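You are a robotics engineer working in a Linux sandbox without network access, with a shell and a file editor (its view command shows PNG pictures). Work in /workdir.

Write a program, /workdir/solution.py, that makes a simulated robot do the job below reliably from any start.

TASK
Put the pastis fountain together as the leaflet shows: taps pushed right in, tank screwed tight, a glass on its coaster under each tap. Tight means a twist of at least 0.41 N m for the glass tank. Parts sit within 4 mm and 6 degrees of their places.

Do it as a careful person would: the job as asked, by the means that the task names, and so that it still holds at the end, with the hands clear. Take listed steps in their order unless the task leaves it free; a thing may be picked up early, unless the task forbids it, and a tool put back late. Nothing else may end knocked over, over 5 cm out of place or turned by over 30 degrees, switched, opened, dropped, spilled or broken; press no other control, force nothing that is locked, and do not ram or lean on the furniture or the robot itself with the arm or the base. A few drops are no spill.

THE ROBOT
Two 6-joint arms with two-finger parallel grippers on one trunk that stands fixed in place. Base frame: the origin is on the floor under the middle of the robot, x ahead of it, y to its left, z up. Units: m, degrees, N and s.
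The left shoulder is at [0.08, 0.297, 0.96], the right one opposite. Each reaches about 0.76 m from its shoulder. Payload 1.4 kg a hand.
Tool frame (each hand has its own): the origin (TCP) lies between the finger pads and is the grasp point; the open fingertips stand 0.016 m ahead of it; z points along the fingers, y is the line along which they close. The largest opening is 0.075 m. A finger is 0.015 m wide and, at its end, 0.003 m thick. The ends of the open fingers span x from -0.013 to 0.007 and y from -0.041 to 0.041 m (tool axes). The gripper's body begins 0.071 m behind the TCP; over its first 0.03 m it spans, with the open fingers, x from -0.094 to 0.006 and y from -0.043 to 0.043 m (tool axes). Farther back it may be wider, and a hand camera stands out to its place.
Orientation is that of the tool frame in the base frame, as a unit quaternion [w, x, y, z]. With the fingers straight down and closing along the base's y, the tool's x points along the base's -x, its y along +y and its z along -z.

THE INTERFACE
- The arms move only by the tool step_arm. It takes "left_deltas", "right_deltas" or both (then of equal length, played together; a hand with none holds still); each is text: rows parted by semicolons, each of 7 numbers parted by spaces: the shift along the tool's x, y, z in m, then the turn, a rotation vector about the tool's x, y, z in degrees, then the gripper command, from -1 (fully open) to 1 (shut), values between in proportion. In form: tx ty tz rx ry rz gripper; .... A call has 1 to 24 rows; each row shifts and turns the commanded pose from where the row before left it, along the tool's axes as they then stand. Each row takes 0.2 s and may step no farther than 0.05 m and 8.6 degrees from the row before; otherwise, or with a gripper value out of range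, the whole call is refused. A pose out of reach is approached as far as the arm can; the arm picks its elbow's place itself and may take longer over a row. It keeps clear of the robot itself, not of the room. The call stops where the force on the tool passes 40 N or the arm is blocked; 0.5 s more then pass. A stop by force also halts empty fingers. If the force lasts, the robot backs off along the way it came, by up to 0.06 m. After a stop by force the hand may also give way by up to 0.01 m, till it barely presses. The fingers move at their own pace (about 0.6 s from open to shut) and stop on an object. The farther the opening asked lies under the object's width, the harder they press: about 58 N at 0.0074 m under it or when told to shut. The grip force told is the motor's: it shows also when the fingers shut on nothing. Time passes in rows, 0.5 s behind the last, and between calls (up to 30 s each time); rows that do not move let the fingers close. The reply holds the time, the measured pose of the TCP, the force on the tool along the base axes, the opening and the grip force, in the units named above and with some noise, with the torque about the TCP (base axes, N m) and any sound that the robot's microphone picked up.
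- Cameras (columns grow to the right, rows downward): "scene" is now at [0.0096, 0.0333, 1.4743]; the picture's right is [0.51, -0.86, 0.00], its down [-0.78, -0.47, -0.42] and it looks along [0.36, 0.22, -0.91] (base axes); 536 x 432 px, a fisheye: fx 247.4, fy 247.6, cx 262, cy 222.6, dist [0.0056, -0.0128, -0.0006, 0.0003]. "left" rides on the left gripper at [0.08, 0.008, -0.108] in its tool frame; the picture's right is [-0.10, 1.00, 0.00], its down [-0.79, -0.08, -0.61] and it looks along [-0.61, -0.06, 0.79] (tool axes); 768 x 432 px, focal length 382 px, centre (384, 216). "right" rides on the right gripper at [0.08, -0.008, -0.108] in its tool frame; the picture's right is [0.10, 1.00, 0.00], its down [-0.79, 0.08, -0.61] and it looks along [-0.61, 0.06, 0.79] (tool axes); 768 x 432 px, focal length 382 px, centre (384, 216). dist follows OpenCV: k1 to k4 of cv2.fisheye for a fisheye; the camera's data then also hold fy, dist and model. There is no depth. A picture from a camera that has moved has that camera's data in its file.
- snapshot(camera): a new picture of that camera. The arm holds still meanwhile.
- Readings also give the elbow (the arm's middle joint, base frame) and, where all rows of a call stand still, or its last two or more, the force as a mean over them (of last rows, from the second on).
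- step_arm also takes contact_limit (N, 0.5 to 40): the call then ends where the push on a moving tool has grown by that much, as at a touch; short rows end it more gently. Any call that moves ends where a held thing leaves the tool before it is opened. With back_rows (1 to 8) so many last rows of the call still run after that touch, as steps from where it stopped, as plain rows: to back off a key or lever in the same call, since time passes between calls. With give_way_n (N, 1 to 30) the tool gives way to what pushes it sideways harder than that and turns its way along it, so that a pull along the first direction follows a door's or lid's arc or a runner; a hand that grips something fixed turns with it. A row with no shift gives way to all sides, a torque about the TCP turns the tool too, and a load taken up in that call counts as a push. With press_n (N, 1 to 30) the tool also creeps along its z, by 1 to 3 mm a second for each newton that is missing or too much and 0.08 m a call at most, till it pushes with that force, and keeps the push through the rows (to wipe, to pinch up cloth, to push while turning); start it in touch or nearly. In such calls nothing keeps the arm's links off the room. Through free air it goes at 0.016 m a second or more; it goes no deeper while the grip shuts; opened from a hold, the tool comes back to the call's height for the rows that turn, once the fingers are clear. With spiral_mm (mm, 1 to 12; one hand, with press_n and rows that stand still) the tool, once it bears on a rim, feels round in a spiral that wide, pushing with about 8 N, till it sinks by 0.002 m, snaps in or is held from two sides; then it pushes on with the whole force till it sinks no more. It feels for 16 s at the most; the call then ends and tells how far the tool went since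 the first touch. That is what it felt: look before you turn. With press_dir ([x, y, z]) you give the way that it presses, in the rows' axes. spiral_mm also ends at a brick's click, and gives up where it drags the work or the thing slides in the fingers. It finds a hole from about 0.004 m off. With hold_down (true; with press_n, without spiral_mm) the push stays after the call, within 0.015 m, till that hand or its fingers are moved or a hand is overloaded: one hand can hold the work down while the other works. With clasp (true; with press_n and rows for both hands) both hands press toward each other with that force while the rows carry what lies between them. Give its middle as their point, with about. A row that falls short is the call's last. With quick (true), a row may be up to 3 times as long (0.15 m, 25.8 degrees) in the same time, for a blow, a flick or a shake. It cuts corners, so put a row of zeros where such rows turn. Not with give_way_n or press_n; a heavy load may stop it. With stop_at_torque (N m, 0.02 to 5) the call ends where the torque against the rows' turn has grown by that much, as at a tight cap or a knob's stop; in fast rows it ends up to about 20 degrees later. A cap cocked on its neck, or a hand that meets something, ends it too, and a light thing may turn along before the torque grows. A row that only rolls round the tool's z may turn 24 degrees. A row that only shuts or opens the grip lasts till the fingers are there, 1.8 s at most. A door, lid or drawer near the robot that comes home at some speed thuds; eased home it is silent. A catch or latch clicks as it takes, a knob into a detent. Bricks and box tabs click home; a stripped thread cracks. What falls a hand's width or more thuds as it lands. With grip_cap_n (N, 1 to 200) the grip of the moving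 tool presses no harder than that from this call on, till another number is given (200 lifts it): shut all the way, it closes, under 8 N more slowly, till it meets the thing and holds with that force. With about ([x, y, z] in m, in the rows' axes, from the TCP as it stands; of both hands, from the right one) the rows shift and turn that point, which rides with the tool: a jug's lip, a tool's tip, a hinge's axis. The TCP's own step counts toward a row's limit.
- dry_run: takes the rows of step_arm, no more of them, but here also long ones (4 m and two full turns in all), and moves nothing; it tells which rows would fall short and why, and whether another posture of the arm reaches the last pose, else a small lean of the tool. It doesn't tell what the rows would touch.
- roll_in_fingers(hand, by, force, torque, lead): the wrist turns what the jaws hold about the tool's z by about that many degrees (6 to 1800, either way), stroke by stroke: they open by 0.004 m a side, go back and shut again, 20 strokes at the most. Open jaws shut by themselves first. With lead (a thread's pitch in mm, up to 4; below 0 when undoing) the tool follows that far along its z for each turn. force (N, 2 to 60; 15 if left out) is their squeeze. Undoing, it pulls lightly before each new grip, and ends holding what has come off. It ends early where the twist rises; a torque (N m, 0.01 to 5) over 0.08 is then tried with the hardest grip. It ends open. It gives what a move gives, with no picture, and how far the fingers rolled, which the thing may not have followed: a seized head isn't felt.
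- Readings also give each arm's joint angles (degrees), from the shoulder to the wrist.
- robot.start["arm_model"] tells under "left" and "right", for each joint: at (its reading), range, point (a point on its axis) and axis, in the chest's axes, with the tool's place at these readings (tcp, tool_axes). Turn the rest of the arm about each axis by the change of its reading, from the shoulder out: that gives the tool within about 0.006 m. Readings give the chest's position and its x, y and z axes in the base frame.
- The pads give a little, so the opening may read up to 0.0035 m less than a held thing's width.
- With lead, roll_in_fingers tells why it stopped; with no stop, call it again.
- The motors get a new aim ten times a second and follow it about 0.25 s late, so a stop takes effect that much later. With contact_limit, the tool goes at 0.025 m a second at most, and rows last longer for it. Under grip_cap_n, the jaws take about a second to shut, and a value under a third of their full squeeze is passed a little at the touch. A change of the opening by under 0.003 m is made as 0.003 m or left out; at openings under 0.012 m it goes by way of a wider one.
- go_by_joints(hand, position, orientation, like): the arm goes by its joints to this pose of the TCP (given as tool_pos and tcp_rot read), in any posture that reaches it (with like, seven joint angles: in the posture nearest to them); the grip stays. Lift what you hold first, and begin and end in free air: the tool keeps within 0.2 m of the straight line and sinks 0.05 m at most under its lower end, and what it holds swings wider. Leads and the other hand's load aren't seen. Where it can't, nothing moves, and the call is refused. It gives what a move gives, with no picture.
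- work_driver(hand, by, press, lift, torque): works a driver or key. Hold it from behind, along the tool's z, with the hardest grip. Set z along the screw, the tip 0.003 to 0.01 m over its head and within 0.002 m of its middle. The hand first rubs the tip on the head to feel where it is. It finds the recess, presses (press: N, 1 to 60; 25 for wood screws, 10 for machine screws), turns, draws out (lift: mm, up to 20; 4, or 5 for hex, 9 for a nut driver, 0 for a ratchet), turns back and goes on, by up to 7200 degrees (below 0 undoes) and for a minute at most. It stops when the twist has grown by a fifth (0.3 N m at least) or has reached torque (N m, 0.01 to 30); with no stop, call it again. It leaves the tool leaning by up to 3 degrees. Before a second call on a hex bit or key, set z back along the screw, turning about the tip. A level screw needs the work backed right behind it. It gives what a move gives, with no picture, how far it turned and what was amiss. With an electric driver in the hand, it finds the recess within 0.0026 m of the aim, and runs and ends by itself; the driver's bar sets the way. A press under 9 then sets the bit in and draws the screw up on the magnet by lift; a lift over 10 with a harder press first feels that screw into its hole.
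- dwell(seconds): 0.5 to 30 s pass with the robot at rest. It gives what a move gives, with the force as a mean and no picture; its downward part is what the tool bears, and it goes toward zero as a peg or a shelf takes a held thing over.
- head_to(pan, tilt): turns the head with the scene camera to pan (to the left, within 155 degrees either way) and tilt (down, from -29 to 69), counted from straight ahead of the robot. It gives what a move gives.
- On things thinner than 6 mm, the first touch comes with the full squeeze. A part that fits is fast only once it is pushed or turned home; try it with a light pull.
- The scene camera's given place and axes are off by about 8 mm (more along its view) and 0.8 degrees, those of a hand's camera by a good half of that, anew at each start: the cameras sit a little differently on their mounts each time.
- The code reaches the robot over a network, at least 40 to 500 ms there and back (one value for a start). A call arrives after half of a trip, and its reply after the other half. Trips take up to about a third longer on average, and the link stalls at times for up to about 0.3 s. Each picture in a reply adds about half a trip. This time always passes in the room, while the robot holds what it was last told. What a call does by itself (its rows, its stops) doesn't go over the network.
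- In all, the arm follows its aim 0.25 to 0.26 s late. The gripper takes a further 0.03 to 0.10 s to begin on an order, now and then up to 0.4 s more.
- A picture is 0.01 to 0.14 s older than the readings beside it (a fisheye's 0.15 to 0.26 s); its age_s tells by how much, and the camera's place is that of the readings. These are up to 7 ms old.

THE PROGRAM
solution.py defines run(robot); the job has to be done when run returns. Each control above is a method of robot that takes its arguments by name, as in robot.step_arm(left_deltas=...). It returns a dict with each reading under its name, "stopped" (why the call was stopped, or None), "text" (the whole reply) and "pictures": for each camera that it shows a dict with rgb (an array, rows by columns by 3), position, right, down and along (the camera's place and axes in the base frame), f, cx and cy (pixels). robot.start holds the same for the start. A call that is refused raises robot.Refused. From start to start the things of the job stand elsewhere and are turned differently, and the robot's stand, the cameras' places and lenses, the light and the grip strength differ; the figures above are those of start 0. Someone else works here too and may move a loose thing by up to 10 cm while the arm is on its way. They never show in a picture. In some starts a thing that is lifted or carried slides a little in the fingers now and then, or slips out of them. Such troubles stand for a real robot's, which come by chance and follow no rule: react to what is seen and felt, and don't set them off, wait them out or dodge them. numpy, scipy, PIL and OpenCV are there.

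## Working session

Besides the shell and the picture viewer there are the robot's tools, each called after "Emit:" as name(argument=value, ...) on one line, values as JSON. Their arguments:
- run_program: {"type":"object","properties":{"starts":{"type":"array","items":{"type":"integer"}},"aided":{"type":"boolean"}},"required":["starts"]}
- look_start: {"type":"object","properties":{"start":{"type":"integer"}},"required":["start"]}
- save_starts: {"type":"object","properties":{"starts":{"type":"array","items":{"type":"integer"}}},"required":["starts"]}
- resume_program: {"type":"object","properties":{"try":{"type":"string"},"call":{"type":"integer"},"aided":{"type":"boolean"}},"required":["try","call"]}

Start 0 reads:
clock: 0.0
left_tool_pos: [0.3394, 0.2438, 0.9695]
left_tcp_rot: [0.002, 0.0, 1.0, -0.004]
left_force: [0.0, 0.4, -0.2]
left_wrist_torque: [-0.01, 0.02, 0.0]
left_gripper_width: 0.0751
left_finger_force: 0.2
left_joint angles: [9.7, 12.1, 0.0, 93.6, 74.1, 89.6, 9.7]
left_elbow: [0.1341, 0.2869, 1.218]
right_tool_pos: [0.2827, -0.4311, 0.9668]
right_tcp_rot: [-0.003, 0.002, 1.0, -0.006]
right_force: [-0.2, 1.0, -0.4]
right_wrist_torque: [-0.01, 0.0, 0.01]
right_gripper_width: 0.0751
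right_finger_force: 0.0
right_joint angles: [-25.7, 5.6, 0.0, 101.8, 72.7, 90.8, -25.5]
right_elbow: [0.1011, -0.3199, 1.2231]
chest position: [-0.0, -0.0001, 0.96]
chest axes: [[1.0, 0.0, 0.0], [0.0, 1.0, 0.0], [0.0, 0.0, 1.0]]
head pan, tilt: [30.9, 65.2]
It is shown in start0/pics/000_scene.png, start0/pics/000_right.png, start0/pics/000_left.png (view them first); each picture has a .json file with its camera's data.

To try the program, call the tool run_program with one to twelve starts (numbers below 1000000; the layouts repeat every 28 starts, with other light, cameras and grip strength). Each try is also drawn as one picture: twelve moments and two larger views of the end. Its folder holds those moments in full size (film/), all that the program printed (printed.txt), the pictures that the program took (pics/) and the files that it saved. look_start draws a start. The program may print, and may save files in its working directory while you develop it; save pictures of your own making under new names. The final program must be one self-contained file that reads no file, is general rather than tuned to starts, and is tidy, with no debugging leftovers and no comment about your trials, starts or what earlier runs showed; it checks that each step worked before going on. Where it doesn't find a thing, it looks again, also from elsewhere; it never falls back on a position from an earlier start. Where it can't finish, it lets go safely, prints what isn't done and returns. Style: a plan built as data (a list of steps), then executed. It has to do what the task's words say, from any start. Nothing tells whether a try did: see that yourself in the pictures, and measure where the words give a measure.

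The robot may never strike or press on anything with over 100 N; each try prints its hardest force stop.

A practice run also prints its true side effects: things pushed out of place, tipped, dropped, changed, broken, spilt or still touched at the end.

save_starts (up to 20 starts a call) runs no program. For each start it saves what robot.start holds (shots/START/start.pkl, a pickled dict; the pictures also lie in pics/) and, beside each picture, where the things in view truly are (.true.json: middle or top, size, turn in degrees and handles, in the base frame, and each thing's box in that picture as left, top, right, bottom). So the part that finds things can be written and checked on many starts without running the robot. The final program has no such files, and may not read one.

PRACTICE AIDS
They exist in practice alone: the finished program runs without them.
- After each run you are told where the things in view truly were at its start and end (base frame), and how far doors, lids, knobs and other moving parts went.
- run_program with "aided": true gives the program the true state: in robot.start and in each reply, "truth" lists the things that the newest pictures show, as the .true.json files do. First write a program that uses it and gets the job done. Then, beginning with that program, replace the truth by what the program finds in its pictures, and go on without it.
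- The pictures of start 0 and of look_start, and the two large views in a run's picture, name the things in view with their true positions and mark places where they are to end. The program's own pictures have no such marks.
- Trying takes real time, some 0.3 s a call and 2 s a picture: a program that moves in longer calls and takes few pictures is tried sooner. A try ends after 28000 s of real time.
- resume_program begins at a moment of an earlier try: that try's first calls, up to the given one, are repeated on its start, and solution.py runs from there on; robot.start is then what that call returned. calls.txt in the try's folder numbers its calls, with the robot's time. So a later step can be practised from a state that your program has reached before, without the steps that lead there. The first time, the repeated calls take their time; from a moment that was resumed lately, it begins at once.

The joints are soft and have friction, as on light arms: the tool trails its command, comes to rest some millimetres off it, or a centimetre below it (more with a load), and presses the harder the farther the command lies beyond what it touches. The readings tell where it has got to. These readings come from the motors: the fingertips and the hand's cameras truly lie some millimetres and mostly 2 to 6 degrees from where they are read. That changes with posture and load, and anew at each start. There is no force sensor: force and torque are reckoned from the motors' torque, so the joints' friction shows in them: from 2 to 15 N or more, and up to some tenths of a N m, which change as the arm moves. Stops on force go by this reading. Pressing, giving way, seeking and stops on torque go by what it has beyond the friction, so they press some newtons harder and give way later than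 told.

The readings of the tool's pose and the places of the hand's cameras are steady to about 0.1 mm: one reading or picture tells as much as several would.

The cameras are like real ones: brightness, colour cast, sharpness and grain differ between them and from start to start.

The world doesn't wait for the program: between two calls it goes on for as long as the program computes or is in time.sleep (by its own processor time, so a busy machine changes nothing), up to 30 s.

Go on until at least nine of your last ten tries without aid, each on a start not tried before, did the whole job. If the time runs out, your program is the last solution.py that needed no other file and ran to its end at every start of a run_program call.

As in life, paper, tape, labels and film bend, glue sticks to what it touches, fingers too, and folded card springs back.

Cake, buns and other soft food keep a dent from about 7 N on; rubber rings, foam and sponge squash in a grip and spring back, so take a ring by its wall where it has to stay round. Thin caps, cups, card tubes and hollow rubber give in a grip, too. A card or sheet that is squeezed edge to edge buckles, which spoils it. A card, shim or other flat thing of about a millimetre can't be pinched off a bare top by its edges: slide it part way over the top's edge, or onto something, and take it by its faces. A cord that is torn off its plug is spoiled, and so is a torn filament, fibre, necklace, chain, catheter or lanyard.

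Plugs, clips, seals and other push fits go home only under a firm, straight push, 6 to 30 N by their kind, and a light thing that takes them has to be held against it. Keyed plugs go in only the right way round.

```bash
cd /workdir; ls -laR . | head -50; for f in start0/pics/*.json; do echo $f; cat $f; echo; done; nproc; free -g; python3 -c "import numpy, scipy, cv2; print(numpy.__version__, scipy.__version__, cv2.__version__)"; python3 --version
```

```text
.:
total 16
drwxr-xr-x  4 agent agent 4096 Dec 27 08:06 .
drwxr-xr-x 22 root  root  4096 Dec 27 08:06 ..
drwxr-xr-x  2 agent agent 4096 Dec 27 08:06 pics
drwxr-xr-x  3 agent agent 4096 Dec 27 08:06 start0

./pics:
total 8
drwxr-xr-x 2 agent agent 4096 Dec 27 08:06 .
drwxr-xr-x 4 agent agent 4096 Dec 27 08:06 ..

./start0:
total 12
drwxr-xr-x 3 agent agent 4096 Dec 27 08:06 .
drwxr-xr-x 4 agent agent 4096 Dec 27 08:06 ..
drwxr-xr-x 2 agent agent 4096 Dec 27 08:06 pics

./start0/pics:
total 1276
drwxr-xr-x 2 agent agent   4096 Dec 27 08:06 .
drwxr-xr-x 3 agent agent   4096 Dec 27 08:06 ..
-rw-r--r-- 1 agent agent    200 Jan  1  1970 000_left.json
-rw-r--r-- 1 agent agent 461285 Jan  1  1970 000_left.png
-rw-r--r-- 1 agent agent    199 Jan  1  1970 000_right.json
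-rw-r--r-- 1 agent agent 418459 Jan  1  1970 000_right.png
-rw-r--r-- 1 agent agent    275 Jan  1  1970 000_scene.json
-rw-r--r-- 1 agent agent 399526 Jan  1  1970 000_scene.png
start0/pics/000_left.json
{"position": [0.2591, 0.2514, 1.0765], "right": [0.0953, 0.9954, -0.0076], "down": [0.7852, -0.0704, 0.6151], "along": [0.6117, -0.0646, -0.7884], "f": 382.2, "cx": 384.0, "cy": 216.0, "age_s": 0.074}
start0/pics/000_right.json
{"position": [0.2034, -0.4369, 1.0738], "right": [-0.0958, 0.9953, -0.0122], "down": [0.7919, 0.0837, 0.605], "along": [0.6031, 0.0483, -0.7962], "f": 382.2, "cx": 384.0, "cy": 216.0, "age_s": 0.088}
start0/pics/000_scene.json
{"position": [0.0096, 0.0333, 1.4743], "right": [0.5134, -0.8581, 0.0], "down": [-0.7791, -0.4661, -0.4192], "along": [0.3597, 0.2152, -0.9079], "f": 247.4, "cx": 262.0, "cy": 222.6, "fy": 247.6, "dist": [0.0056, -0.0128, -0.0006, 0.0003], "model": "fisheye", "age_s": 0.234}
2
               total        used        free      shared  buff/cache   available
Mem:               3           0           3           0           0           3
Swap:              0           0           0
2.3.5 1.16.1 4.12.0
Python 3.13.15
```

View /workdir/start0/pics/000_scene.png

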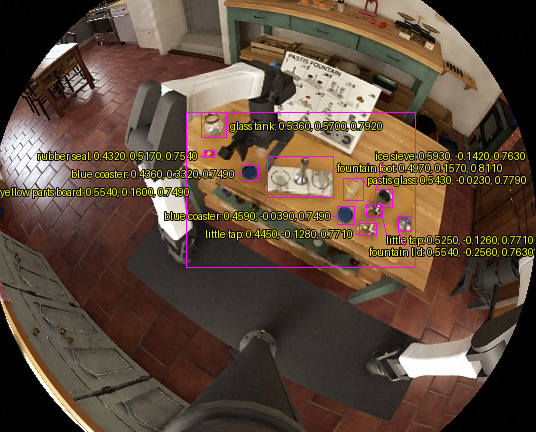

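View /workdir/start0/pics/000_left.png

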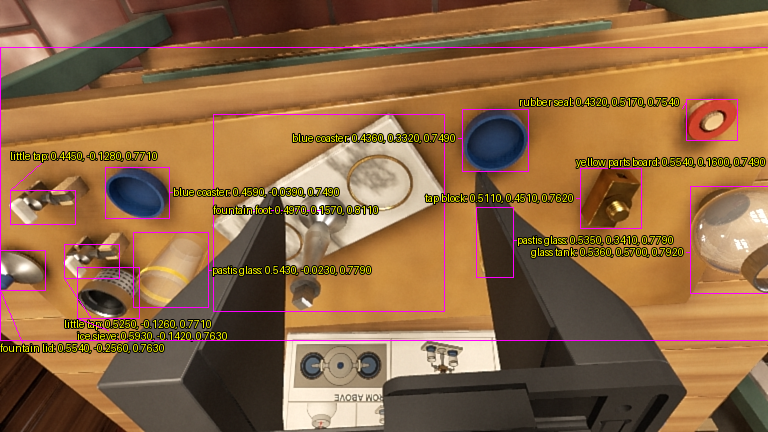

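View /workdir/start0/pics/000_right.png

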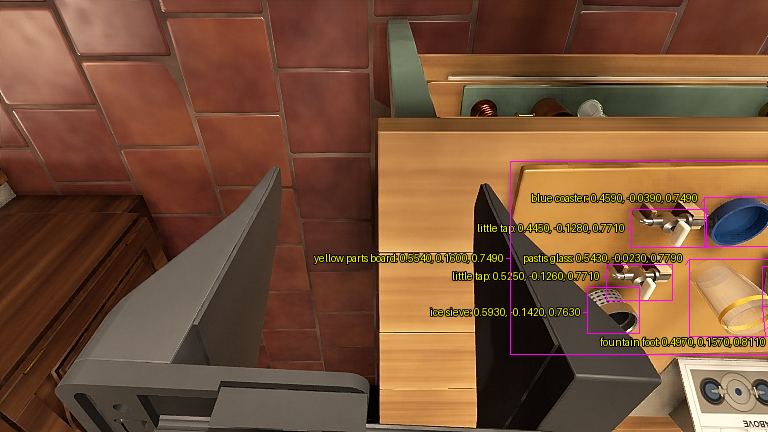

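Emit:
save_starts(starts=[0,1,2,3,4,5,6,7,8,9,10,11,12,13])

```text
shots/0: start.pkl, pics/000_scene.true.json, pics/000_right.true.json, pics/000_left.true.json
shots/1: start.pkl, pics/000_scene.true.json, pics/000_right.true.json, pics/000_left.true.json
shots/2: start.pkl, pics/000_scene.true.json, pics/000_right.true.json, pics/000_left.true.json
shots/3: start.pkl, pics/000_scene.true.json, pics/000_right.true.json, pics/000_left.true.json
shots/4: start.pkl, pics/000_scene.true.json, pics/000_right.true.json, pics/000_left.true.json
shots/5: start.pkl, pics/000_scene.true.json, pics/000_right.true.json, pics/000_left.true.json
shots/6: start.pkl, pics/000_scene.true.json, pics/000_right.true.json, pics/000_left.true.json
shots/7: start.pkl, pics/000_scene.true.json, pics/000_right.true.json, pics/000_left.true.json
shots/8: start.pkl, pics/000_scene.true.json, pics/000_right.true.json, pics/000_left.true.json
shots/9: start.pkl, pics/000_scene.true.json, pics/000_right.true.json, pics/000_left.true.json
shots/10: start.pkl, pics/000_scene.true.json, pics/000_right.true.json, pics/000_left.true.json
shots/11: start.pkl, pics/000_scene.true.json, pics/000_right.true.json, pics/000_left.true.json
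shots/12: start.pkl, pics/000_scene.true.json, pics/000_right.true.json, pics/000_left.true.json
shots/13: start.pkl, pics/000_scene.true.json, pics/000_right.true.json, pics/000_left.true.json
```

Emit:
look_start(start=1)

```text
clock: 0.0
left_tool_pos: [0.2526, 0.4765, 0.9665]
left_tcp_rot: [0.0, -0.003, 1.0, 0.008]
left_force: [0.1, 0.0, -0.1]
left_wrist_torque: [0.01, 0.02, -0.01]
left_gripper_width: 0.0749
left_finger_force: 0.2
left_joint angles: [-36.3, 4.7, 0.0, 102.8, 72.0, 90.7, -36.0]
left_elbow: [0.094, 0.3249, 1.2227]
right_tool_pos: [0.3101, -0.1264, 0.9913]
right_tcp_rot: [0.004, -0.004, 1.0, -0.003]
right_force: [-1.1, 0.1, -0.5]
right_wrist_torque: [0.0, -0.01, 0.03]
right_gripper_width: 0.0749
right_finger_force: 0.0
right_joint angles: [30.8, 15.2, 0.0, 84.7, 79.9, 90.4, 30.4]
right_elbow: [0.1371, -0.254, 1.215]
chest position: [0.0001, 0.0001, 0.96]
chest axes: [[1.0, 0.0, 0.0], [0.0, 1.0, 0.0], [0.0, 0.0, 1.0]]
head pan, tilt: [20.9, 65.4]
pictures: runs/002_start1/pics/000_scene.png, runs/002_start1/pics/000_right.png, runs/002_start1/pics/000_left.png
```

```bash
cd /workdir; ls shots/0 shots/0/pics runs runs/*; cat shots/0/pics/000_scene.true.json; echo; python3 -c "
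import pickle
d=pickle.load(open('shots/0/start.pkl','rb'))
for k,v in d.items():
    if k=='pictures':
        for c,p in v.items(): print(c,{a:(b if a!='rgb' else b.shape) for a,b in p.items()})
    else: print(k,repr(v))
"
```

```text
runs:
002_start1

runs/002_start1:
pics

shots/0:
pics
start.pkl

shots/0/pics:
000_left.json
000_left.png
000_left.true.json
000_right.json
000_right.png
000_right.true.json
000_scene.json
000_scene.png
000_scene.true.json
{"time_s": 0.0, "things": [{"name": "fountain foot", "centre": [0.497, 0.157, 0.811], "size": [0.236, 0.104, 0.139], "yaw": -63.0, "tilt": 0, "foot_top_z": [0.742, 0.881], "box": [267, 156, 333, 197]}, {"name": "blue coaster", "centre": [0.436, 0.332, 0.749], "size": [0.058, 0.058, 0.014], "yaw": -89.0, "tilt": 0, "foot_top_z": [0.742, 0.756], "box": [241, 165, 258, 180]}, {"name": "blue coaster", "centre": [0.459, -0.039, 0.749], "size": [0.058, 0.058, 0.014], "yaw": 127.0, "tilt": 0, "foot_top_z": [0.742, 0.756], "box": [337, 206, 354, 224]}, {"name": "pastis glass", "centre": [0.535, 0.341, 0.779], "size": [0.056, 0.056, 0.074], "yaw": -89.0, "tilt": 0, "foot_top_z": [0.742, 0.816]}, {"name": "pastis glass", "centre": [0.543, -0.023, 0.779], "size": [0.056, 0.056, 0.074], "yaw": -89.0, "tilt": 0, "foot_top_z": [0.742, 0.816], "box": [343, 178, 363, 200]}, {"name": "tap block", "centre": [0.511, 0.451, 0.762], "size": [0.056, 0.031, 0.04], "yaw": -11.0, "tilt": 0, "foot_top_z": [0.742, 0.782]}, {"name": "little tap", "centre": [0.445, -0.128, 0.771], "size": [0.065, 0.026, 0.044], "yaw": -89.0, "tilt": 0, "foot_top_z": [0.749, 0.793], "box": [359, 223, 376, 235]}, {"name": "little tap", "centre": [0.525, -0.126, 0.771], "size": [0.065, 0.026, 0.044], "yaw": -89.0, "tilt": 0, "foot_top_z": [0.749, 0.793], "box": [366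, 204, 382, 217]}, {"name": "rubber seal", "centre": [0.432, 0.517, 0.754], "size": [0.037, 0.037, 0.005], "yaw": -89.0, "tilt": 0, "foot_top_z": [0.752, 0.757], "box": [204, 150, 214, 157]}, {"name": "ice sieve", "centre": [0.593, -0.142, 0.763], "size": [0.057, 0.057, 0.043], "yaw": -18.0, "tilt": 0, "foot_top_z": [0.742, 0.785], "box": [375, 189, 392, 207]}, {"name": "fountain lid", "centre": [0.554, -0.256, 0.763], "size": [0.059, 0.059, 0.042], "yaw": 66.0, "tilt": 0, "foot_top_z": [0.742, 0.784], "box": [398, 216, 411, 231]}, {"name": "glass tank", "centre": [0.536, 0.57, 0.792], "size": [0.094, 0.094, 0.1], "yaw": 116.0, "tilt": 0, "foot_top_z": [0.742, 0.842], "box": [201, 112, 226, 137]}, {"name": "yellow parts board", "centre": [0.554, 0.16, 0.749], "size": [0.88, 0.33, 0.039], "yaw": -89.0, "tilt": 0, "foot_top_z": [0.73, 0.769], "box": [186, 112, 415, 267]}]}
stopped None
text 'clock: 0.0\nleft_tool_pos: [0.3394, 0.2438, 0.9695]\nleft_tcp_rot: [0.002, 0.0, 1.0, -0.004]\nleft_force: [0.0, 0.4, -0.2]\nleft_wrist_torque: [-0.01, 0.02, 0.0]\nleft_gripper_width: 0.0751\nleft_finger_force: 0.2\nleft_joint angles: [9.7, 12.1, 0.0, 93.6, 74.1, 89.6, 9.7]\nleft_elbow: [0.1341, 0.2869, 1.218]\nright_tool_pos: [0.2827, -0.4311, 0.9668]\nright_tcp_rot: [-0.003, 0.002, 1.0, -0.006]\nright_force: [-0.2, 1.0, -0.4]\nright_wrist_torque: [-0.01, 0.0, 0.01]\nright_gripper_width: 0.0751\nright_finger_force: 0.0\nright_joint angles: [-25.7, 5.6, 0.0, 101.8, 72.7, 90.8, -25.5]\nright_elbow: [0.1011, -0.3199, 1.2231]\nchest position: [-0.0, -0.0001, 0.96]\nchest axes: [[1.0, 0.0, 0.0], [0.0, 1.0, 0.0], [0.0, 0.0, 1.0]]\nhead pan, tilt: [30.9, 65.2]'
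clock 0.0
left_tool_pos [0.3394, 0.2438, 0.9695]
left_tcp_rot [0.002, 0.0, 1.0, -0.004]
left_force [0.0, 0.4, -0.2]
left_wrist_torque [-0.01, 0.02, 0.0]
left_gripper_width 0.0751
left_finger_force 0.2
left_joint angles [9.7, 12.1, 0.0, 93.6, 74.1, 89.6, 9.7]
left_elbow [0.1341, 0.2869, 1.218]
right_tool_pos [0.2827, -0.4311, 0.9668]
right_tcp_rot [-0.003, 0.002, 1.0, -0.006]
right_force [-0.2, 1.0, -0.4]
right_wrist_torque [-0.01, 0.0, 0.01]
right_gripper_width 0.0751
right_finger_force 0.0
right_joint angles [-25.7, 5.6, 0.0, 101.8, 72.7, 90.8, -25.5]
right_elbow [0.1011, -0.3199, 1.2231]
chest position [-0.0, -0.0001, 0.96]
chest axes [[1.0, 0.0, 0.0], [0.0, 1.0, 0.0], [0.0, 0.0, 1.0]]
head pan, tilt [30.9, 65.2]
scene {'position': array([0.0096, 0.0333, 1.4743]), 'right': array([ 0.5134, -0.8581,  0.    ]), 'down': array([-0.7791, -0.4661, -0.4192]), 'along': array([ 0.3597,  0.2152, -0.9079]), 'f': 247.4, 'cx': 262.0, 'cy': 222.6, 'fy': 247.6, 'dist': array([ 0.0056, -0.0128, -0.0006,  0.0003]), 'model': 'fisheye', 'age_s': 0.234, 'rgb': (432, 536, 3)}
right {'position': array([ 0.2034, -0.4369,  1.0738]), 'right': array([-0.0958,  0.9953, -0.0122]), 'down': array([0.7919, 0.0837, 0.605 ]), 'along': array([ 0.6031,  0.0483, -0.7962]), 'f': 382.2, 'cx': 384.0, 'cy': 216.0, 'age_s': 0.088, 'rgb': (432, 768, 3)}
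left {'position': array([0.2591, 0.2514, 1.0765]), 'right': array([ 0.0953,  0.9954, -0.0076]), 'down': array([ 0.7852, -0.0704,  0.6151]), 'along': array([ 0.6117, -0.0646, -0.7884]), 'f': 382.2, 'cx': 384.0, 'cy': 216.0, 'age_s': 0.074, 'rgb': (432, 768, 3)}
arm_model {'left': {'at': [9.66, 12.06, 0.0, 93.6, 74.05, 89.57, 9.68], 'range': [[-148.0, 173.0], [-88.0, 118.0], [0.0, 0.0], [2.0, 175.0], [-88.0, 88.0], [2.0, 178.0], [-118.0, 118.0]], 'point': [[0.06, 0.3, -0.0409], [0.0797, 0.2966, 0.0], [0.0797, 0.2966, 0.0], [0.1341, 0.2874, 0.2582], [0.3826, 0.245, 0.2498], [0.4219, 0.2384, 0.176], [0.3831, 0.2447, 0.1405]], 'axis': [[0.0, 0.0, -1.0], [0.1678, 0.9858, 0.0], [0.0, 0.0, 0.0], [0.1678, 0.9858, 0.0], [0.1678, 0.9858, 0.0], [0.9858, -0.1678, 0.0051], [-0.0037, 0.0083, 1.0]], 'slides': [False, False, False, False, False, False, False], 'tcp': [0.3396, 0.2436, 0.0094], 'tool_axes': [[-1.0, -0.0002, -0.0037], [-0.0002, 1.0, -0.0083], [0.0037, -0.0083, -1.0]]}, 'right': {'at': [-25.7, 5.57, 0.0, 101.81, 72.66, 90.83, -25.48], 'range': [[-148.0, 173.0], [-88.0, 118.0], [0.0, 0.0], [2.0, 175.0], [-88.0, 88.0], [2.0, 178.0], [-118.0, 118.0]], 'point': [[0.06, -0.3, -0.0409], [0.078, -0.3087, 0.0], [0.078, -0.3087, 0.0], [0.1011, -0.3198, 0.2628], [0.328, -0.4289, 0.2468], [0.3635, -0.4461, 0.1728], [0.3277, -0.4294, 0.1375]], 'axis': [[0.0, 0.0, 1.0], [0.4336, 0.9011, 0.0], [0.0, 0.0, 0.0], [0.4336, 0.9011, 0.0], [0.4336, 0.9011, 0.0], [-0.9011, 0.4336, 0.0007], [-0.0069, -0.0128, -0.9999]], 'slides': [False, False, False, False, False, False, False], 'tcp': [0.2828, -0.4309, 0.0069], 'tool_axes': [[-1.0, 0.0038, 0.0069], [0.0037, 0.9999, -0.0129], [-0.0069, -0.0128, -0.9999]]}}
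```

View /workdir/runs/002_start1/pics/000_scene.png

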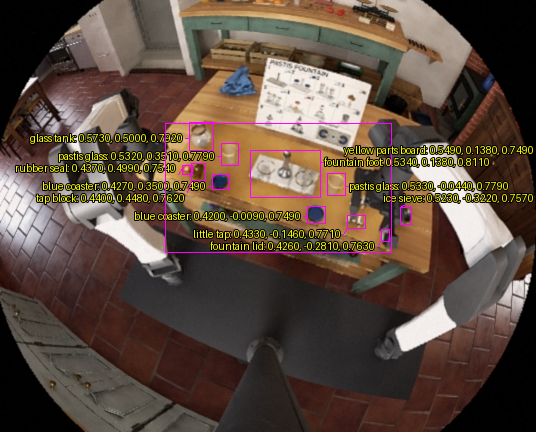

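View /workdir/runs/002_start1/pics/000_right.png

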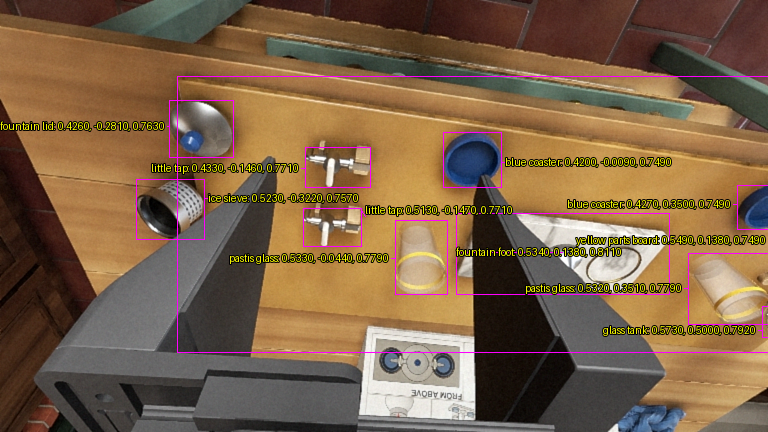

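Emit:
save_starts(starts=[14,15,16,17,18,19,20,21,22,23,24,25,26,27])

```text
shots/14: start.pkl, pics/000_scene.true.json, pics/000_right.true.json, pics/000_left.true.json
shots/15: start.pkl, pics/000_scene.true.json, pics/000_right.true.json, pics/000_left.true.json
shots/16: start.pkl, pics/000_scene.true.json, pics/000_right.true.json, pics/000_left.true.json
shots/17: start.pkl, pics/000_scene.true.json, pics/000_right.true.json, pics/000_left.true.json
shots/18: start.pkl, pics/000_scene.true.json, pics/000_right.true.json, pics/000_left.true.json
shots/19: start.pkl, pics/000_scene.true.json, pics/000_right.true.json, pics/000_left.true.json
shots/20: start.pkl, pics/000_scene.true.json, pics/000_right.true.json, pics/000_left.true.json
shots/21: start.pkl, pics/000_scene.true.json, pics/000_right.true.json, pics/000_left.true.json
shots/22: start.pkl, pics/000_scene.true.json, pics/000_right.true.json, pics/000_left.true.json
shots/23: start.pkl, pics/000_scene.true.json, pics/000_right.true.json, pics/000_left.true.json
shots/24: start.pkl, pics/000_scene.true.json, pics/000_right.true.json, pics/000_left.true.json
shots/25: start.pkl, pics/000_scene.true.json, pics/000_right.true.json, pics/000_left.true.json
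shots/26: start.pkl, pics/000_scene.true.json, pics/000_right.true.json, pics/000_left.true.json
shots/27: start.pkl, pics/000_scene.true.json, pics/000_right.true.json, pics/000_left.true.json
```

```bash
cd /workdir; mkdir -p dev; cat > dev/tab.py <<'E'
import json,glob,pickle,numpy as np
for s in range(28):
    th={}
    L=[]
    for c in ['scene','left','right']:
        for t in json.load(open(f'shots/{s}/pics/000_{c}.true.json'))['things']:
            k=(t['name'],tuple(t['centre']))
            if k not in th: th[k]=t
    d=pickle.load(open(f'shots/{s}/start.pkl','rb'))
    print('==',s,d['left_tool_pos'],d['right_tool_pos'],d['head pan, tilt'])
    print('  '+' | '.join(f"{t['name'].split()[-1]} {t['centre'][0]:.3f},{t['centre'][1]:.3f},{t['foot_top_z'][0]:.3f} y{t['yaw']:.0f}"+(f" T{t['tilt']}" if t['tilt'] else '') for t in th.values()))
    if s in(0,1,2,3,4,5): print('   ',[(t['name'],t['size']) for t in th.values()])
E
python3 dev/tab.py
```

```text
== 0 [0.3394, 0.2438, 0.9695] [0.2827, -0.4311, 0.9668] [30.9, 65.2]
  foot 0.497,0.157,0.742 y-63 | coaster 0.436,0.332,0.742 y-89 | coaster 0.459,-0.039,0.742 y127 | glass 0.535,0.341,0.742 y-89 | glass 0.543,-0.023,0.742 y-89 | block 0.511,0.451,0.742 y-11 | tap 0.445,-0.128,0.749 y-89 | tap 0.525,-0.126,0.749 y-89 | seal 0.432,0.517,0.752 y-89 | sieve 0.593,-0.142,0.742 y-18 | lid 0.554,-0.256,0.742 y66 | tank 0.536,0.570,0.742 y116 | board 0.554,0.160,0.730 y-89
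    [('fountain foot', [0.236, 0.104, 0.139]), ('blue coaster', [0.058, 0.058, 0.014]), ('blue coaster', [0.058, 0.058, 0.014]), ('pastis glass', [0.056, 0.056, 0.074]), ('pastis glass', [0.056, 0.056, 0.074]), ('tap block', [0.056, 0.031, 0.04]), ('little tap', [0.065, 0.026, 0.044]), ('little tap', [0.065, 0.026, 0.044]), ('rubber seal', [0.037, 0.037, 0.005]), ('ice sieve', [0.057, 0.057, 0.043]), ('fountain lid', [0.059, 0.059, 0.042]), ('glass tank', [0.094, 0.094, 0.1]), ('yellow parts board', [0.88, 0.33, 0.039])]
== 1 [0.2526, 0.4765, 0.9665] [0.3101, -0.1264, 0.9913] [20.9, 65.4]
  foot 0.534,0.138,0.742 y-90 | coaster 0.427,0.350,0.742 y-94 | coaster 0.420,-0.009,0.742 y-2 | glass 0.532,0.351,0.742 y49 | glass 0.533,-0.044,0.742 y-90 | block 0.440,0.448,0.742 y-171 | tap 0.433,-0.146,0.749 y-90 | tap 0.513,-0.147,0.749 y-90 | seal 0.437,0.499,0.752 y-90 | sieve 0.523,-0.322,0.725 y73 T20 | lid 0.426,-0.281,0.742 y-66 | tank 0.573,0.500,0.742 y126 | board 0.549,0.138,0.730 y-90
    [('fountain foot', [0.236, 0.104, 0.139]), ('blue coaster', [0.058, 0.058, 0.014]), ('blue coaster', [0.058, 0.058, 0.014]), ('pastis glass', [0.056, 0.056, 0.074]), ('pastis glass', [0.056, 0.056, 0.074]), ('tap block', [0.056, 0.031, 0.04]), ('little tap', [0.065, 0.026, 0.044]), ('little tap', [0.065, 0.026, 0.044]), ('rubber seal', [0.037, 0.037, 0.005]), ('ice sieve', [0.057, 0.057, 0.043]), ('fountain lid', [0.059, 0.059, 0.042]), ('glass tank', [0.094, 0.094, 0.1]), ('yellow parts board', [0.88, 0.33, 0.039])]
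== 2 [0.289, 0.1685, 1.0092] [0.3219, -0.0928, 0.9677] [28.9, 42.1]
  foot 0.502,0.175,0.742 y-90 | coaster 0.360,0.265,0.742 y144 | coaster 0.392,0.032,0.742 y107 | glass 0.548,0.376,0.742 y-115 | glass 0.479,-0.025,0.742 y2 | tap 0.402,-0.110,0.749 y-90 | tap 0.482,-0.110,0.749 y-90 | seal 0.402,0.535,0.752 y-90 | sieve 0.503,-0.283,0.725 y168 T22 | lid 0.380,-0.236,0.742 y86 | tank 0.544,0.480,0.742 y91 | board 0.517,0.175,0.730 y-90
    [('fountain foot', [0.236, 0.104, 0.139]), ('blue coaster', [0.058, 0.058, 0.014]), ('blue coaster', [0.058, 0.058, 0.014]), ('pastis glass', [0.056, 0.056, 0.074]), ('pastis glass', [0.056, 0.056, 0.074]), ('little tap', [0.065, 0.026, 0.044]), ('little tap', [0.065, 0.026, 0.044]), ('rubber seal', [0.037, 0.037, 0.005]), ('ice sieve', [0.057, 0.057, 0.043]), ('fountain lid', [0.059, 0.059, 0.042]), ('glass tank', [0.094, 0.094, 0.1]), ('yellow parts board', [0.88, 0.33, 0.039])]
== 3 [0.282, 0.4387, 0.9684] [0.3426, -0.1921, 0.9689] [-3.8, 57.1]
  foot 0.461,0.017,0.742 y-1 | coaster 0.349,0.241,0.726 y-106 T26 | coaster 0.347,-0.138,0.729 y93 T23 | glass 0.502,0.207,0.742 y-90 | glass 0.544,-0.107,0.742 y-176 | block 0.401,0.451,0.742 y99 | tap 0.402,-0.260,0.749 y-90 | tap 0.482,-0.260,0.749 y-90 | seal 0.402,0.385,0.752 y-90 | sieve 0.334,-0.240,0.726 y97 T23 | lid 0.551,-0.279,0.742 y122 | tank 0.526,0.386,0.742 y-80 | board 0.517,0.025,0.730 y-90
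    [('fountain foot', [0.236, 0.104, 0.139]), ('blue coaster', [0.058, 0.058, 0.014]), ('blue coaster', [0.058, 0.058, 0.014]), ('pastis glass', [0.056, 0.056, 0.074]), ('pastis glass', [0.056, 0.056, 0.074]), ('tap block', [0.056, 0.031, 0.04]), ('little tap', [0.065, 0.026, 0.044]), ('little tap', [0.065, 0.026, 0.044]), ('rubber seal', [0.037, 0.037, 0.005]), ('ice sieve', [0.057, 0.057, 0.043]), ('fountain lid', [0.059, 0.059, 0.042]), ('glass tank', [0.094, 0.094, 0.1]), ('yellow parts board', [0.88, 0.33, 0.039])]
== 4 [0.2532, 0.4756, 0.967] [0.3084, -0.127, 0.9701] [17.9, 67.3]
  foot 0.502,0.121,0.742 y-1 | coaster 0.355,0.297,0.742 y-34 | coaster 0.354,-0.006,0.742 y-134 | glass 0.512,0.292,0.742 y-18 | glass 0.502,-0.007,0.742 y-90 | block 0.465,0.606,0.742 y-38 | tap 0.402,-0.110,0.749 y-90 | tap 0.482,-0.110,0.749 y-90 | seal 0.402,0.535,0.752 y-90 | lid 0.336,-0.264,0.726 y-6 T23 | tank 0.507,0.485,0.742 y-90 | board 0.517,0.175,0.730 y-90
    [('fountain foot', [0.236, 0.104, 0.139]), ('blue coaster', [0.058, 0.058, 0.014]), ('blue coaster', [0.058, 0.058, 0.014]), ('pastis glass', [0.056, 0.056, 0.074]), ('pastis glass', [0.056, 0.056, 0.074]), ('tap block', [0.056, 0.031, 0.04]), ('little tap', [0.065, 0.026, 0.044]), ('little tap', [0.065, 0.026, 0.044]), ('rubber seal', [0.037, 0.037, 0.005]), ('fountain lid', [0.059, 0.059, 0.042]), ('glass tank', [0.094, 0.094, 0.1]), ('yellow parts board', [0.88, 0.33, 0.039])]
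== 5 [0.2839, 0.4258, 0.9687] [0.3488, -0.1878, 0.9689] [-19.9, 68.8]
  foot 0.499,0.036,0.742 y155 | coaster 0.293,0.128,0.727 y-160 T20 | coaster 0.315,-0.071,0.742 y134 | glass 0.452,0.207,0.742 y-90 | glass 0.468,-0.144,0.742 y-18 | block 0.346,0.244,0.742 y-84 | tap 0.352,-0.260,0.749 y-90 | tap 0.432,-0.260,0.749 y-90 | seal 0.352,0.385,0.752 y-90 | sieve 0.431,-0.394,0.742 y141 | lid 0.494,-0.288,0.742 y-90 | tank 0.457,0.335,0.742 y-90 | board 0.467,0.025,0.730 y-90
    [('fountain foot', [0.236, 0.104, 0.139]), ('blue coaster', [0.058, 0.058, 0.014]), ('blue coaster', [0.058, 0.058, 0.014]), ('pastis glass', [0.056, 0.056, 0.074]), ('pastis glass', [0.056, 0.056, 0.074]), ('tap block', [0.056, 0.031, 0.04]), ('little tap', [0.065, 0.026, 0.044]), ('little tap', [0.065, 0.026, 0.044]), ('rubber seal', [0.037, 0.037, 0.005]), ('ice sieve', [0.057, 0.057, 0.043]), ('fountain lid', [0.059, 0.059, 0.042]), ('glass tank', [0.094, 0.094, 0.1]), ('yellow parts board', [0.88, 0.33, 0.039])]
== 6 [0.2553, 0.4734, 0.9665] [0.2701, -0.4515, 0.9691] [33.1, 65.0]
  foot 0.480,0.113,0.742 y-2 | coaster 0.343,0.372,0.725 y-50 T20 | coaster 0.402,-0.050,0.742 y-90 | glass 0.520,0.301,0.742 y13 | glass 0.545,-0.066,0.742 y71 | block 0.440,0.555,0.742 y56 | tap 0.402,-0.160,0.749 y-90 | tap 0.482,-0.160,0.749 y-90 | seal 0.402,0.485,0.752 y-90 | sieve 0.522,-0.252,0.742 y-62 | lid 0.407,-0.297,0.742 y135 | tank 0.491,0.456,0.742 y-93
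== 7 [0.2882, 0.1704, 1.0196] [0.2682, -0.0572, 0.9688] [12.1, 53.7]
  foot 0.499,0.202,0.742 y110 | coaster 0.311,0.340,0.742 y12 | coaster 0.310,0.016,0.742 y-160 | glass 0.482,0.389,0.742 y-178 | glass 0.490,-0.028,0.742 y-4 | block 0.328,0.249,0.742 y-2 | tap 0.352,-0.110,0.749 y-90 | tap 0.432,-0.110,0.749 y-90 | seal 0.352,0.535,0.752 y-90 | sieve 0.436,-0.258,0.742 y-19 | lid 0.334,-0.277,0.721 y-146 T29 | tank 0.481,0.501,0.742 y153 | board 0.467,0.175,0.730 y-90
== 8 [0.2674, 0.4545, 0.9663] [0.31, -0.122, 1.0013] [0.4, 33.2]
  foot 0.539,0.086,0.742 y-89 | coaster 0.426,0.250,0.742 y27 | coaster 0.434,0.027,0.742 y-12 | glass 0.578,0.294,0.742 y41 | glass 0.595,-0.093,0.742 y-15 | block 0.479,0.368,0.742 y-111 | tap 0.447,-0.201,0.749 y-89 | tap 0.527,-0.199,0.749 y-89 | seal 0.430,0.444,0.752 y-89 | sieve 0.544,-0.368,0.723 y108 T28 | lid 0.449,-0.301,0.742 y-89 | tank 0.571,0.478,0.742 y-59 | board 0.554,0.087,0.730 y-89
== 9 [0.275, 0.4436, 1.0096] [0.2484, -0.4807, 0.9723] [25.1, 48.1]
  foot 0.570,0.055,0.742 y-81 | coaster 0.435,0.159,0.742 y-26 | coaster 0.394,-0.009,0.725 y-39 T22 | glass 0.567,0.237,0.742 y-96 | glass 0.552,-0.136,0.742 y-179 | block 0.428,0.290,0.742 y38 | tap 0.452,-0.210,0.749 y-90 | tap 0.532,-0.210,0.749 y-90 | seal 0.452,0.435,0.752 y-90 | sieve 0.579,-0.381,0.723 y-154 T25 | lid 0.409,-0.106,0.742 y104 | tank 0.589,0.405,0.742 y92
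== 10 [0.2979, 0.1521, 0.9695] [0.3122, -0.1096, 0.9706] [20.0, 41.3]
  foot 0.528,0.138,0.742 y102 | coaster 0.399,0.395,0.742 y-98 | coaster 0.383,-0.054,0.742 y96 | glass 0.502,0.307,0.742 y-90 | glass 0.502,-0.057,0.742 y-90 | block 0.361,0.222,0.742 y24 | tap 0.402,-0.160,0.749 y-90 | tap 0.482,-0.160,0.749 y-90 | seal 0.402,0.485,0.752 y-90 | sieve 0.448,-0.296,0.742 y-23 | lid 0.340,-0.252,0.726 y94 T28 | tank 0.530,0.448,0.742 y160 | board 0.517,0.125,0.730 y-90
== 11 [0.2536, 0.4738, 0.9687] [0.3126, -0.1141, 0.9693] [-17.1, 68.8]
  foot 0.489,0.133,0.742 y-29 | coaster 0.446,0.289,0.742 y-90 | coaster 0.404,-0.078,0.742 y49 | glass 0.560,0.311,0.742 y-112 | glass 0.589,-0.066,0.742 y-117 | block 0.445,0.384,0.742 y-90 | tap 0.450,-0.171,0.749 y-90 | tap 0.530,-0.171,0.749 y-90 | seal 0.444,0.474,0.752 y-90 | sieve 0.545,-0.270,0.742 y-90 | lid 0.466,-0.322,0.742 y-94 | tank 0.580,0.444,0.742 y28 | board 0.562,0.115,0.730 y-90
== 12 [0.2752, 0.4416, 0.9676] [0.3312, -0.2132, 0.9687] [13.4, 43.2]
  foot 0.587,0.033,0.742 y1 | coaster 0.422,0.354,0.742 y-42 | coaster 0.393,-0.032,0.727 y107 T20 | glass 0.552,0.257,0.742 y-90 | glass 0.547,-0.085,0.742 y95 | block 0.427,0.492,0.742 y157 | tap 0.452,-0.210,0.749 y-90 | tap 0.532,-0.210,0.749 y-90 | seal 0.452,0.435,0.752 y-90 | sieve 0.506,-0.350,0.742 y176 | lid 0.417,-0.298,0.742 y152 | tank 0.599,0.420,0.742 y124 | board 0.567,0.075,0.730 y-90
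== 13 [0.2237, 0.5014, 0.9997] [0.2674, -0.0602, 0.9688] [9.3, 35.6]
  foot 0.572,0.232,0.742 y164 | coaster 0.406,0.368,0.742 y-134 | coaster 0.397,0.060,0.724 y-45 T26 | glass 0.560,0.421,0.742 y-178 | glass 0.562,0.103,0.742 y172 | block 0.388,0.196,0.730 y41 T20 | tap 0.451,-0.099,0.749 y-90 | tap 0.531,-0.098,0.749 y-90 | seal 0.446,0.546,0.752 y-90 | lid 0.428,-0.243,0.742 y117 | tank 0.548,0.603,0.742 y127 | board 0.564,0.187,0.730 y-90
== 14 [0.3158, 0.1052, 0.9702] [0.2462, -0.4826, 0.9667] [5.1, 62.7]
  foot 0.578,0.033,0.742 y18 | coaster 0.419,0.188,0.742 y151 | coaster 0.389,-0.095,0.742 y52 | glass 0.506,-0.133,0.742 y-44 | block 0.436,0.360,0.742 y-148 | tap 0.433,-0.218,0.749 y-90 | tap 0.513,-0.219,0.749 y-90 | seal 0.437,0.427,0.752 y-90 | sieve 0.468,-0.346,0.742 y-16 | lid 0.584,-0.237,0.742 y-66 | tank 0.542,0.376,0.742 y-90 | board 0.550,0.066,0.730 y-90
== 15 [0.3083, 0.126, 0.9696] [0.2995, -0.1469, 0.9691] [26.1, 68.8]
  foot 0.597,0.071,0.742 y95 | coaster 0.433,0.258,0.742 y-15 | coaster 0.389,-0.110,0.726 y115 T21 | glass 0.556,0.306,0.742 y-97 | glass 0.576,-0.128,0.742 y-114 | block 0.465,0.086,0.742 y93 | tap 0.446,-0.218,0.749 y-90 | tap 0.526,-0.219,0.749 y-90 | seal 0.450,0.427,0.752 y-90 | sieve 0.568,-0.319,0.742 y107 | lid 0.450,-0.350,0.742 y108 | tank 0.574,0.475,0.742 y-67 | board 0.563,0.066,0.730 y-90
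== 16 [0.3061, 0.2476, 0.9685] [0.2951, -0.4159, 0.9676] [6.7, 44.4]
  foot 0.414,0.232,0.742 y178 | coaster 0.326,0.346,0.742 y-105 | coaster 0.308,0.028,0.742 y-179 | glass 0.452,0.357,0.742 y-90 | glass 0.475,-0.019,0.742 y-165 | block 0.308,0.600,0.742 y125 | tap 0.352,-0.110,0.749 y-90 | tap 0.432,-0.110,0.749 y-90 | seal 0.352,0.535,0.752 y-90 | sieve 0.454,-0.235,0.742 y-168 | lid 0.322,-0.228,0.742 y44 | tank 0.472,0.528,0.742 y-87 | board 0.467,0.175,0.730 y-90
== 17 [0.2494, 0.4783, 1.0209] [0.3154, -0.1062, 0.9697] [28.3, 68.8]
  foot 0.495,0.115,0.742 y-2 | coaster 0.422,0.345,0.742 y-70 | coaster 0.415,-0.005,0.742 y132 | glass 0.515,0.301,0.742 y73 | glass 0.533,0.006,0.742 y-90 | block 0.395,0.493,0.742 y175 | tap 0.433,-0.097,0.749 y-90 | tap 0.513,-0.097,0.749 y-90 | seal 0.431,0.548,0.752 y-90 | lid 0.423,-0.265,0.726 y-176 T27 | tank 0.529,0.441,0.742 y101 | board 0.547,0.188,0.730 y-90
== 18 [0.2808, 0.4327, 0.966] [0.2825, -0.1773, 0.9978] [11.5, 68.8]
  foot 0.491,0.030,0.742 y103 | coaster 0.369,0.088,0.742 y-93 | coaster 0.357,-0.062,0.742 y-124 | glass 0.529,0.231,0.742 y64 | glass 0.496,-0.172,0.742 y174 | block 0.382,0.469,0.730 y-128 T21 | tap 0.383,-0.265,0.749 y-91 | tap 0.463,-0.266,0.749 y-91 | seal 0.391,0.380,0.752 y-91 | sieve 0.519,-0.354,0.742 y56 | lid 0.379,-0.159,0.742 y174 | tank 0.395,0.281,0.742 y69 | board 0.502,0.019,0.730 y-91
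== 19 [0.2686, 0.458, 0.9683] [0.2587, -0.4689, 0.9674] [-16.4, 45.0]
  foot 0.524,0.126,0.742 y-172 | coaster 0.404,0.252,0.742 y147 | coaster 0.423,0.007,0.742 y-72 | glass 0.586,0.235,0.742 y177 | glass 0.543,-0.110,0.742 y-89 | block 0.520,0.482,0.742 y-30 | tap 0.445,-0.215,0.749 y-89 | tap 0.525,-0.214,0.749 y-89 | seal 0.431,0.430,0.752 y-89 | sieve 0.544,-0.341,0.742 y104 | lid 0.413,-0.302,0.742 y175 | tank 0.574,0.344,0.742 y-115
== 20 [0.2579, 0.4703, 0.9674] [0.309, -0.1298, 0.9691] [31.8, 66.6]
  foot 0.592,0.116,0.742 y151 | coaster 0.434,0.346,0.742 y153 | coaster 0.397,0.012,0.726 y-27 T23 | glass 0.552,0.307,0.742 y-90 | glass 0.552,-0.057,0.742 y-90 | block 0.409,0.223,0.742 y-92 | tap 0.452,-0.160,0.749 y-90 | tap 0.532,-0.160,0.749 y-90 | seal 0.452,0.485,0.752 y-90 | lid 0.419,-0.309,0.742 y22 | tank 0.566,0.528,0.742 y-49 | board 0.567,0.125,0.730 y-90
== 21 [0.2856, 0.4286, 0.9662] [0.3214, -0.228, 0.9682] [6.5, 62.1]
  foot 0.493,0.013,0.742 y-91 | coaster 0.353,0.147,0.742 y-163 | coaster 0.373,-0.132,0.742 y167 | glass 0.496,0.205,0.742 y126 | glass 0.520,-0.164,0.742 y155 | block 0.481,0.429,0.742 y-30 | tap 0.388,-0.270,0.749 y-91 | tap 0.468,-0.271,0.749 y-91 | seal 0.400,0.375,0.752 y-91 | sieve 0.532,-0.344,0.742 y-112 | lid 0.391,-0.406,0.742 y-154 | tank 0.504,0.323,0.742 y-91 | board 0.508,0.013,0.730 y-91
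== 22 [0.2482, 0.4818, 1.027] [0.2777, -0.4462, 0.9683] [-12.5, 43.8]
  foot 0.550,0.150,0.742 y-175 | coaster 0.459,0.299,0.742 y135 | coaster 0.450,0.010,0.742 y41 | glass 0.593,0.355,0.742 y-54 | glass 0.628,-0.078,0.742 y16 | block 0.484,0.437,0.742 y-90 | tap 0.482,-0.118,0.749 y-90 | tap 0.562,-0.119,0.749 y-90 | seal 0.484,0.527,0.752 y-90 | sieve 0.571,-0.287,0.721 y-153 T30 | lid 0.449,-0.231,0.742 y-133 | tank 0.581,0.501,0.742 y124
== 23 [0.2849, 0.428, 0.9679] [0.3409, -0.2006, 0.9681] [16.0, 62.1]
  foot 0.502,0.025,0.742 y-90 | coaster 0.380,0.102,0.742 y-75 | coaster 0.345,-0.056,0.728 y171 T22 | glass 0.544,0.202,0.742 y41 | glass 0.502,-0.157,0.742 y-90 | block 0.462,0.462,0.742 y-78 | tap 0.402,-0.260,0.749 y-90 | tap 0.482,-0.260,0.749 y-90 | seal 0.402,0.385,0.752 y-90 | sieve 0.542,-0.383,0.742 y-36 | lid 0.425,-0.178,0.742 y73 | tank 0.507,0.335,0.742 y-90 | board 0.517,0.025,0.730 y-90
== 24 [0.3478, 0.2794, 0.9679] [0.2635, -0.0639, 0.9686] [6.8, 65.5]
  foot 0.508,0.194,0.742 y7 | coaster 0.404,0.316,0.742 y132 | coaster 0.361,0.058,0.742 y31 | glass 0.515,0.413,0.742 y122 | glass 0.501,0.068,0.742 y-176 | block 0.398,0.406,0.742 y111 | tap 0.395,-0.106,0.749 y-90 | tap 0.475,-0.106,0.749 y-90 | seal 0.399,0.539,0.752 y-90 | sieve 0.501,-0.192,0.742 y118 | lid 0.347,-0.273,0.727 y-90 T26 | tank 0.505,0.515,0.742 y-1 | board 0.512,0.179,0.730 y-90
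== 25 [0.2854, 0.4271, 0.9669] [0.3101, -0.2423, 0.994] [-15.4, 68.8]
  foot 0.498,0.054,0.742 y-151 | coaster 0.307,0.128,0.742 y-109 | coaster 0.330,-0.113,0.742 y-102 | glass 0.484,0.211,0.742 y-38 | glass 0.501,-0.202,0.742 y-34 | block 0.363,0.477,0.730 y143 T21 | tap 0.352,-0.260,0.749 y-90 | tap 0.432,-0.260,0.749 y-90 | seal 0.352,0.385,0.752 y-90 | sieve 0.445,-0.434,0.723 y128 T21 | lid 0.290,-0.364,0.722 y148 T29 | tank 0.490,0.350,0.742 y-129 | board 0.467,0.025,0.730 y-90
== 26 [0.323, 0.2244, 0.9674] [0.2868, -0.4202, 0.9642] [2.2, 56.2]
  foot 0.494,0.178,0.742 y-90 | coaster 0.394,0.353,0.742 y-90 | coaster 0.359,0.034,0.742 y66 | glass 0.515,-0.018,0.742 y109 | block 0.355,0.289,0.742 y-10 | tap 0.394,-0.107,0.749 y-90 | tap 0.474,-0.107,0.749 y-90 | seal 0.394,0.538,0.752 y-90 | sieve 0.533,-0.136,0.742 y172 | lid 0.516,-0.243,0.742 y114 | tank 0.516,0.579,0.742 y87 | board 0.509,0.178,0.730 y-90
== 27 [0.2214, 0.5056, 0.9669] [0.2663, -0.058, 0.9691] [4.6, 68.8]
  foot 0.537,0.235,0.742 y-115 | coaster 0.354,0.425,0.742 y79 | coaster 0.351,0.063,0.742 y161 | glass 0.519,0.413,0.742 y1 | glass 0.497,0.033,0.742 y134 | block 0.385,0.186,0.742 y-135 | tap 0.383,-0.095,0.749 y-91 | tap 0.463,-0.096,0.749 y-91 | seal 0.391,0.550,0.752 y-91 | sieve 0.380,-0.235,0.742 y-30 | lid 0.531,-0.098,0.742 y-127 | tank 0.487,0.524,0.742 y-26 | board 0.502,0.188,0.730 y-91
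```

```bash
cd /workdir; cat > dev/mont.py <<'E'
import pickle,numpy as np,cv2
ims=[]
for s in range(28):
    d=pickle.load(open(f'shots/{s}/start.pkl','rb'))
    im=d['pictures']['scene']['rgb'][20:300,100:480].copy()
    cv2.putText(im,str(s),(5,20),0,0.7,(255,255,0),2)
    ims.append(im)
for k in range(2):
    a=ims[k*14:k*14+14]+[np.zeros_like(ims[0])]*2
    m=np.vstack([np.hstack(a[i*4:i*4+4]) for i in range(4)])
    cv2.imwrite(f'dev/m{k}.png',m[...,::-1])
E
python3 dev/mont.py
```

```text
(no output)
```

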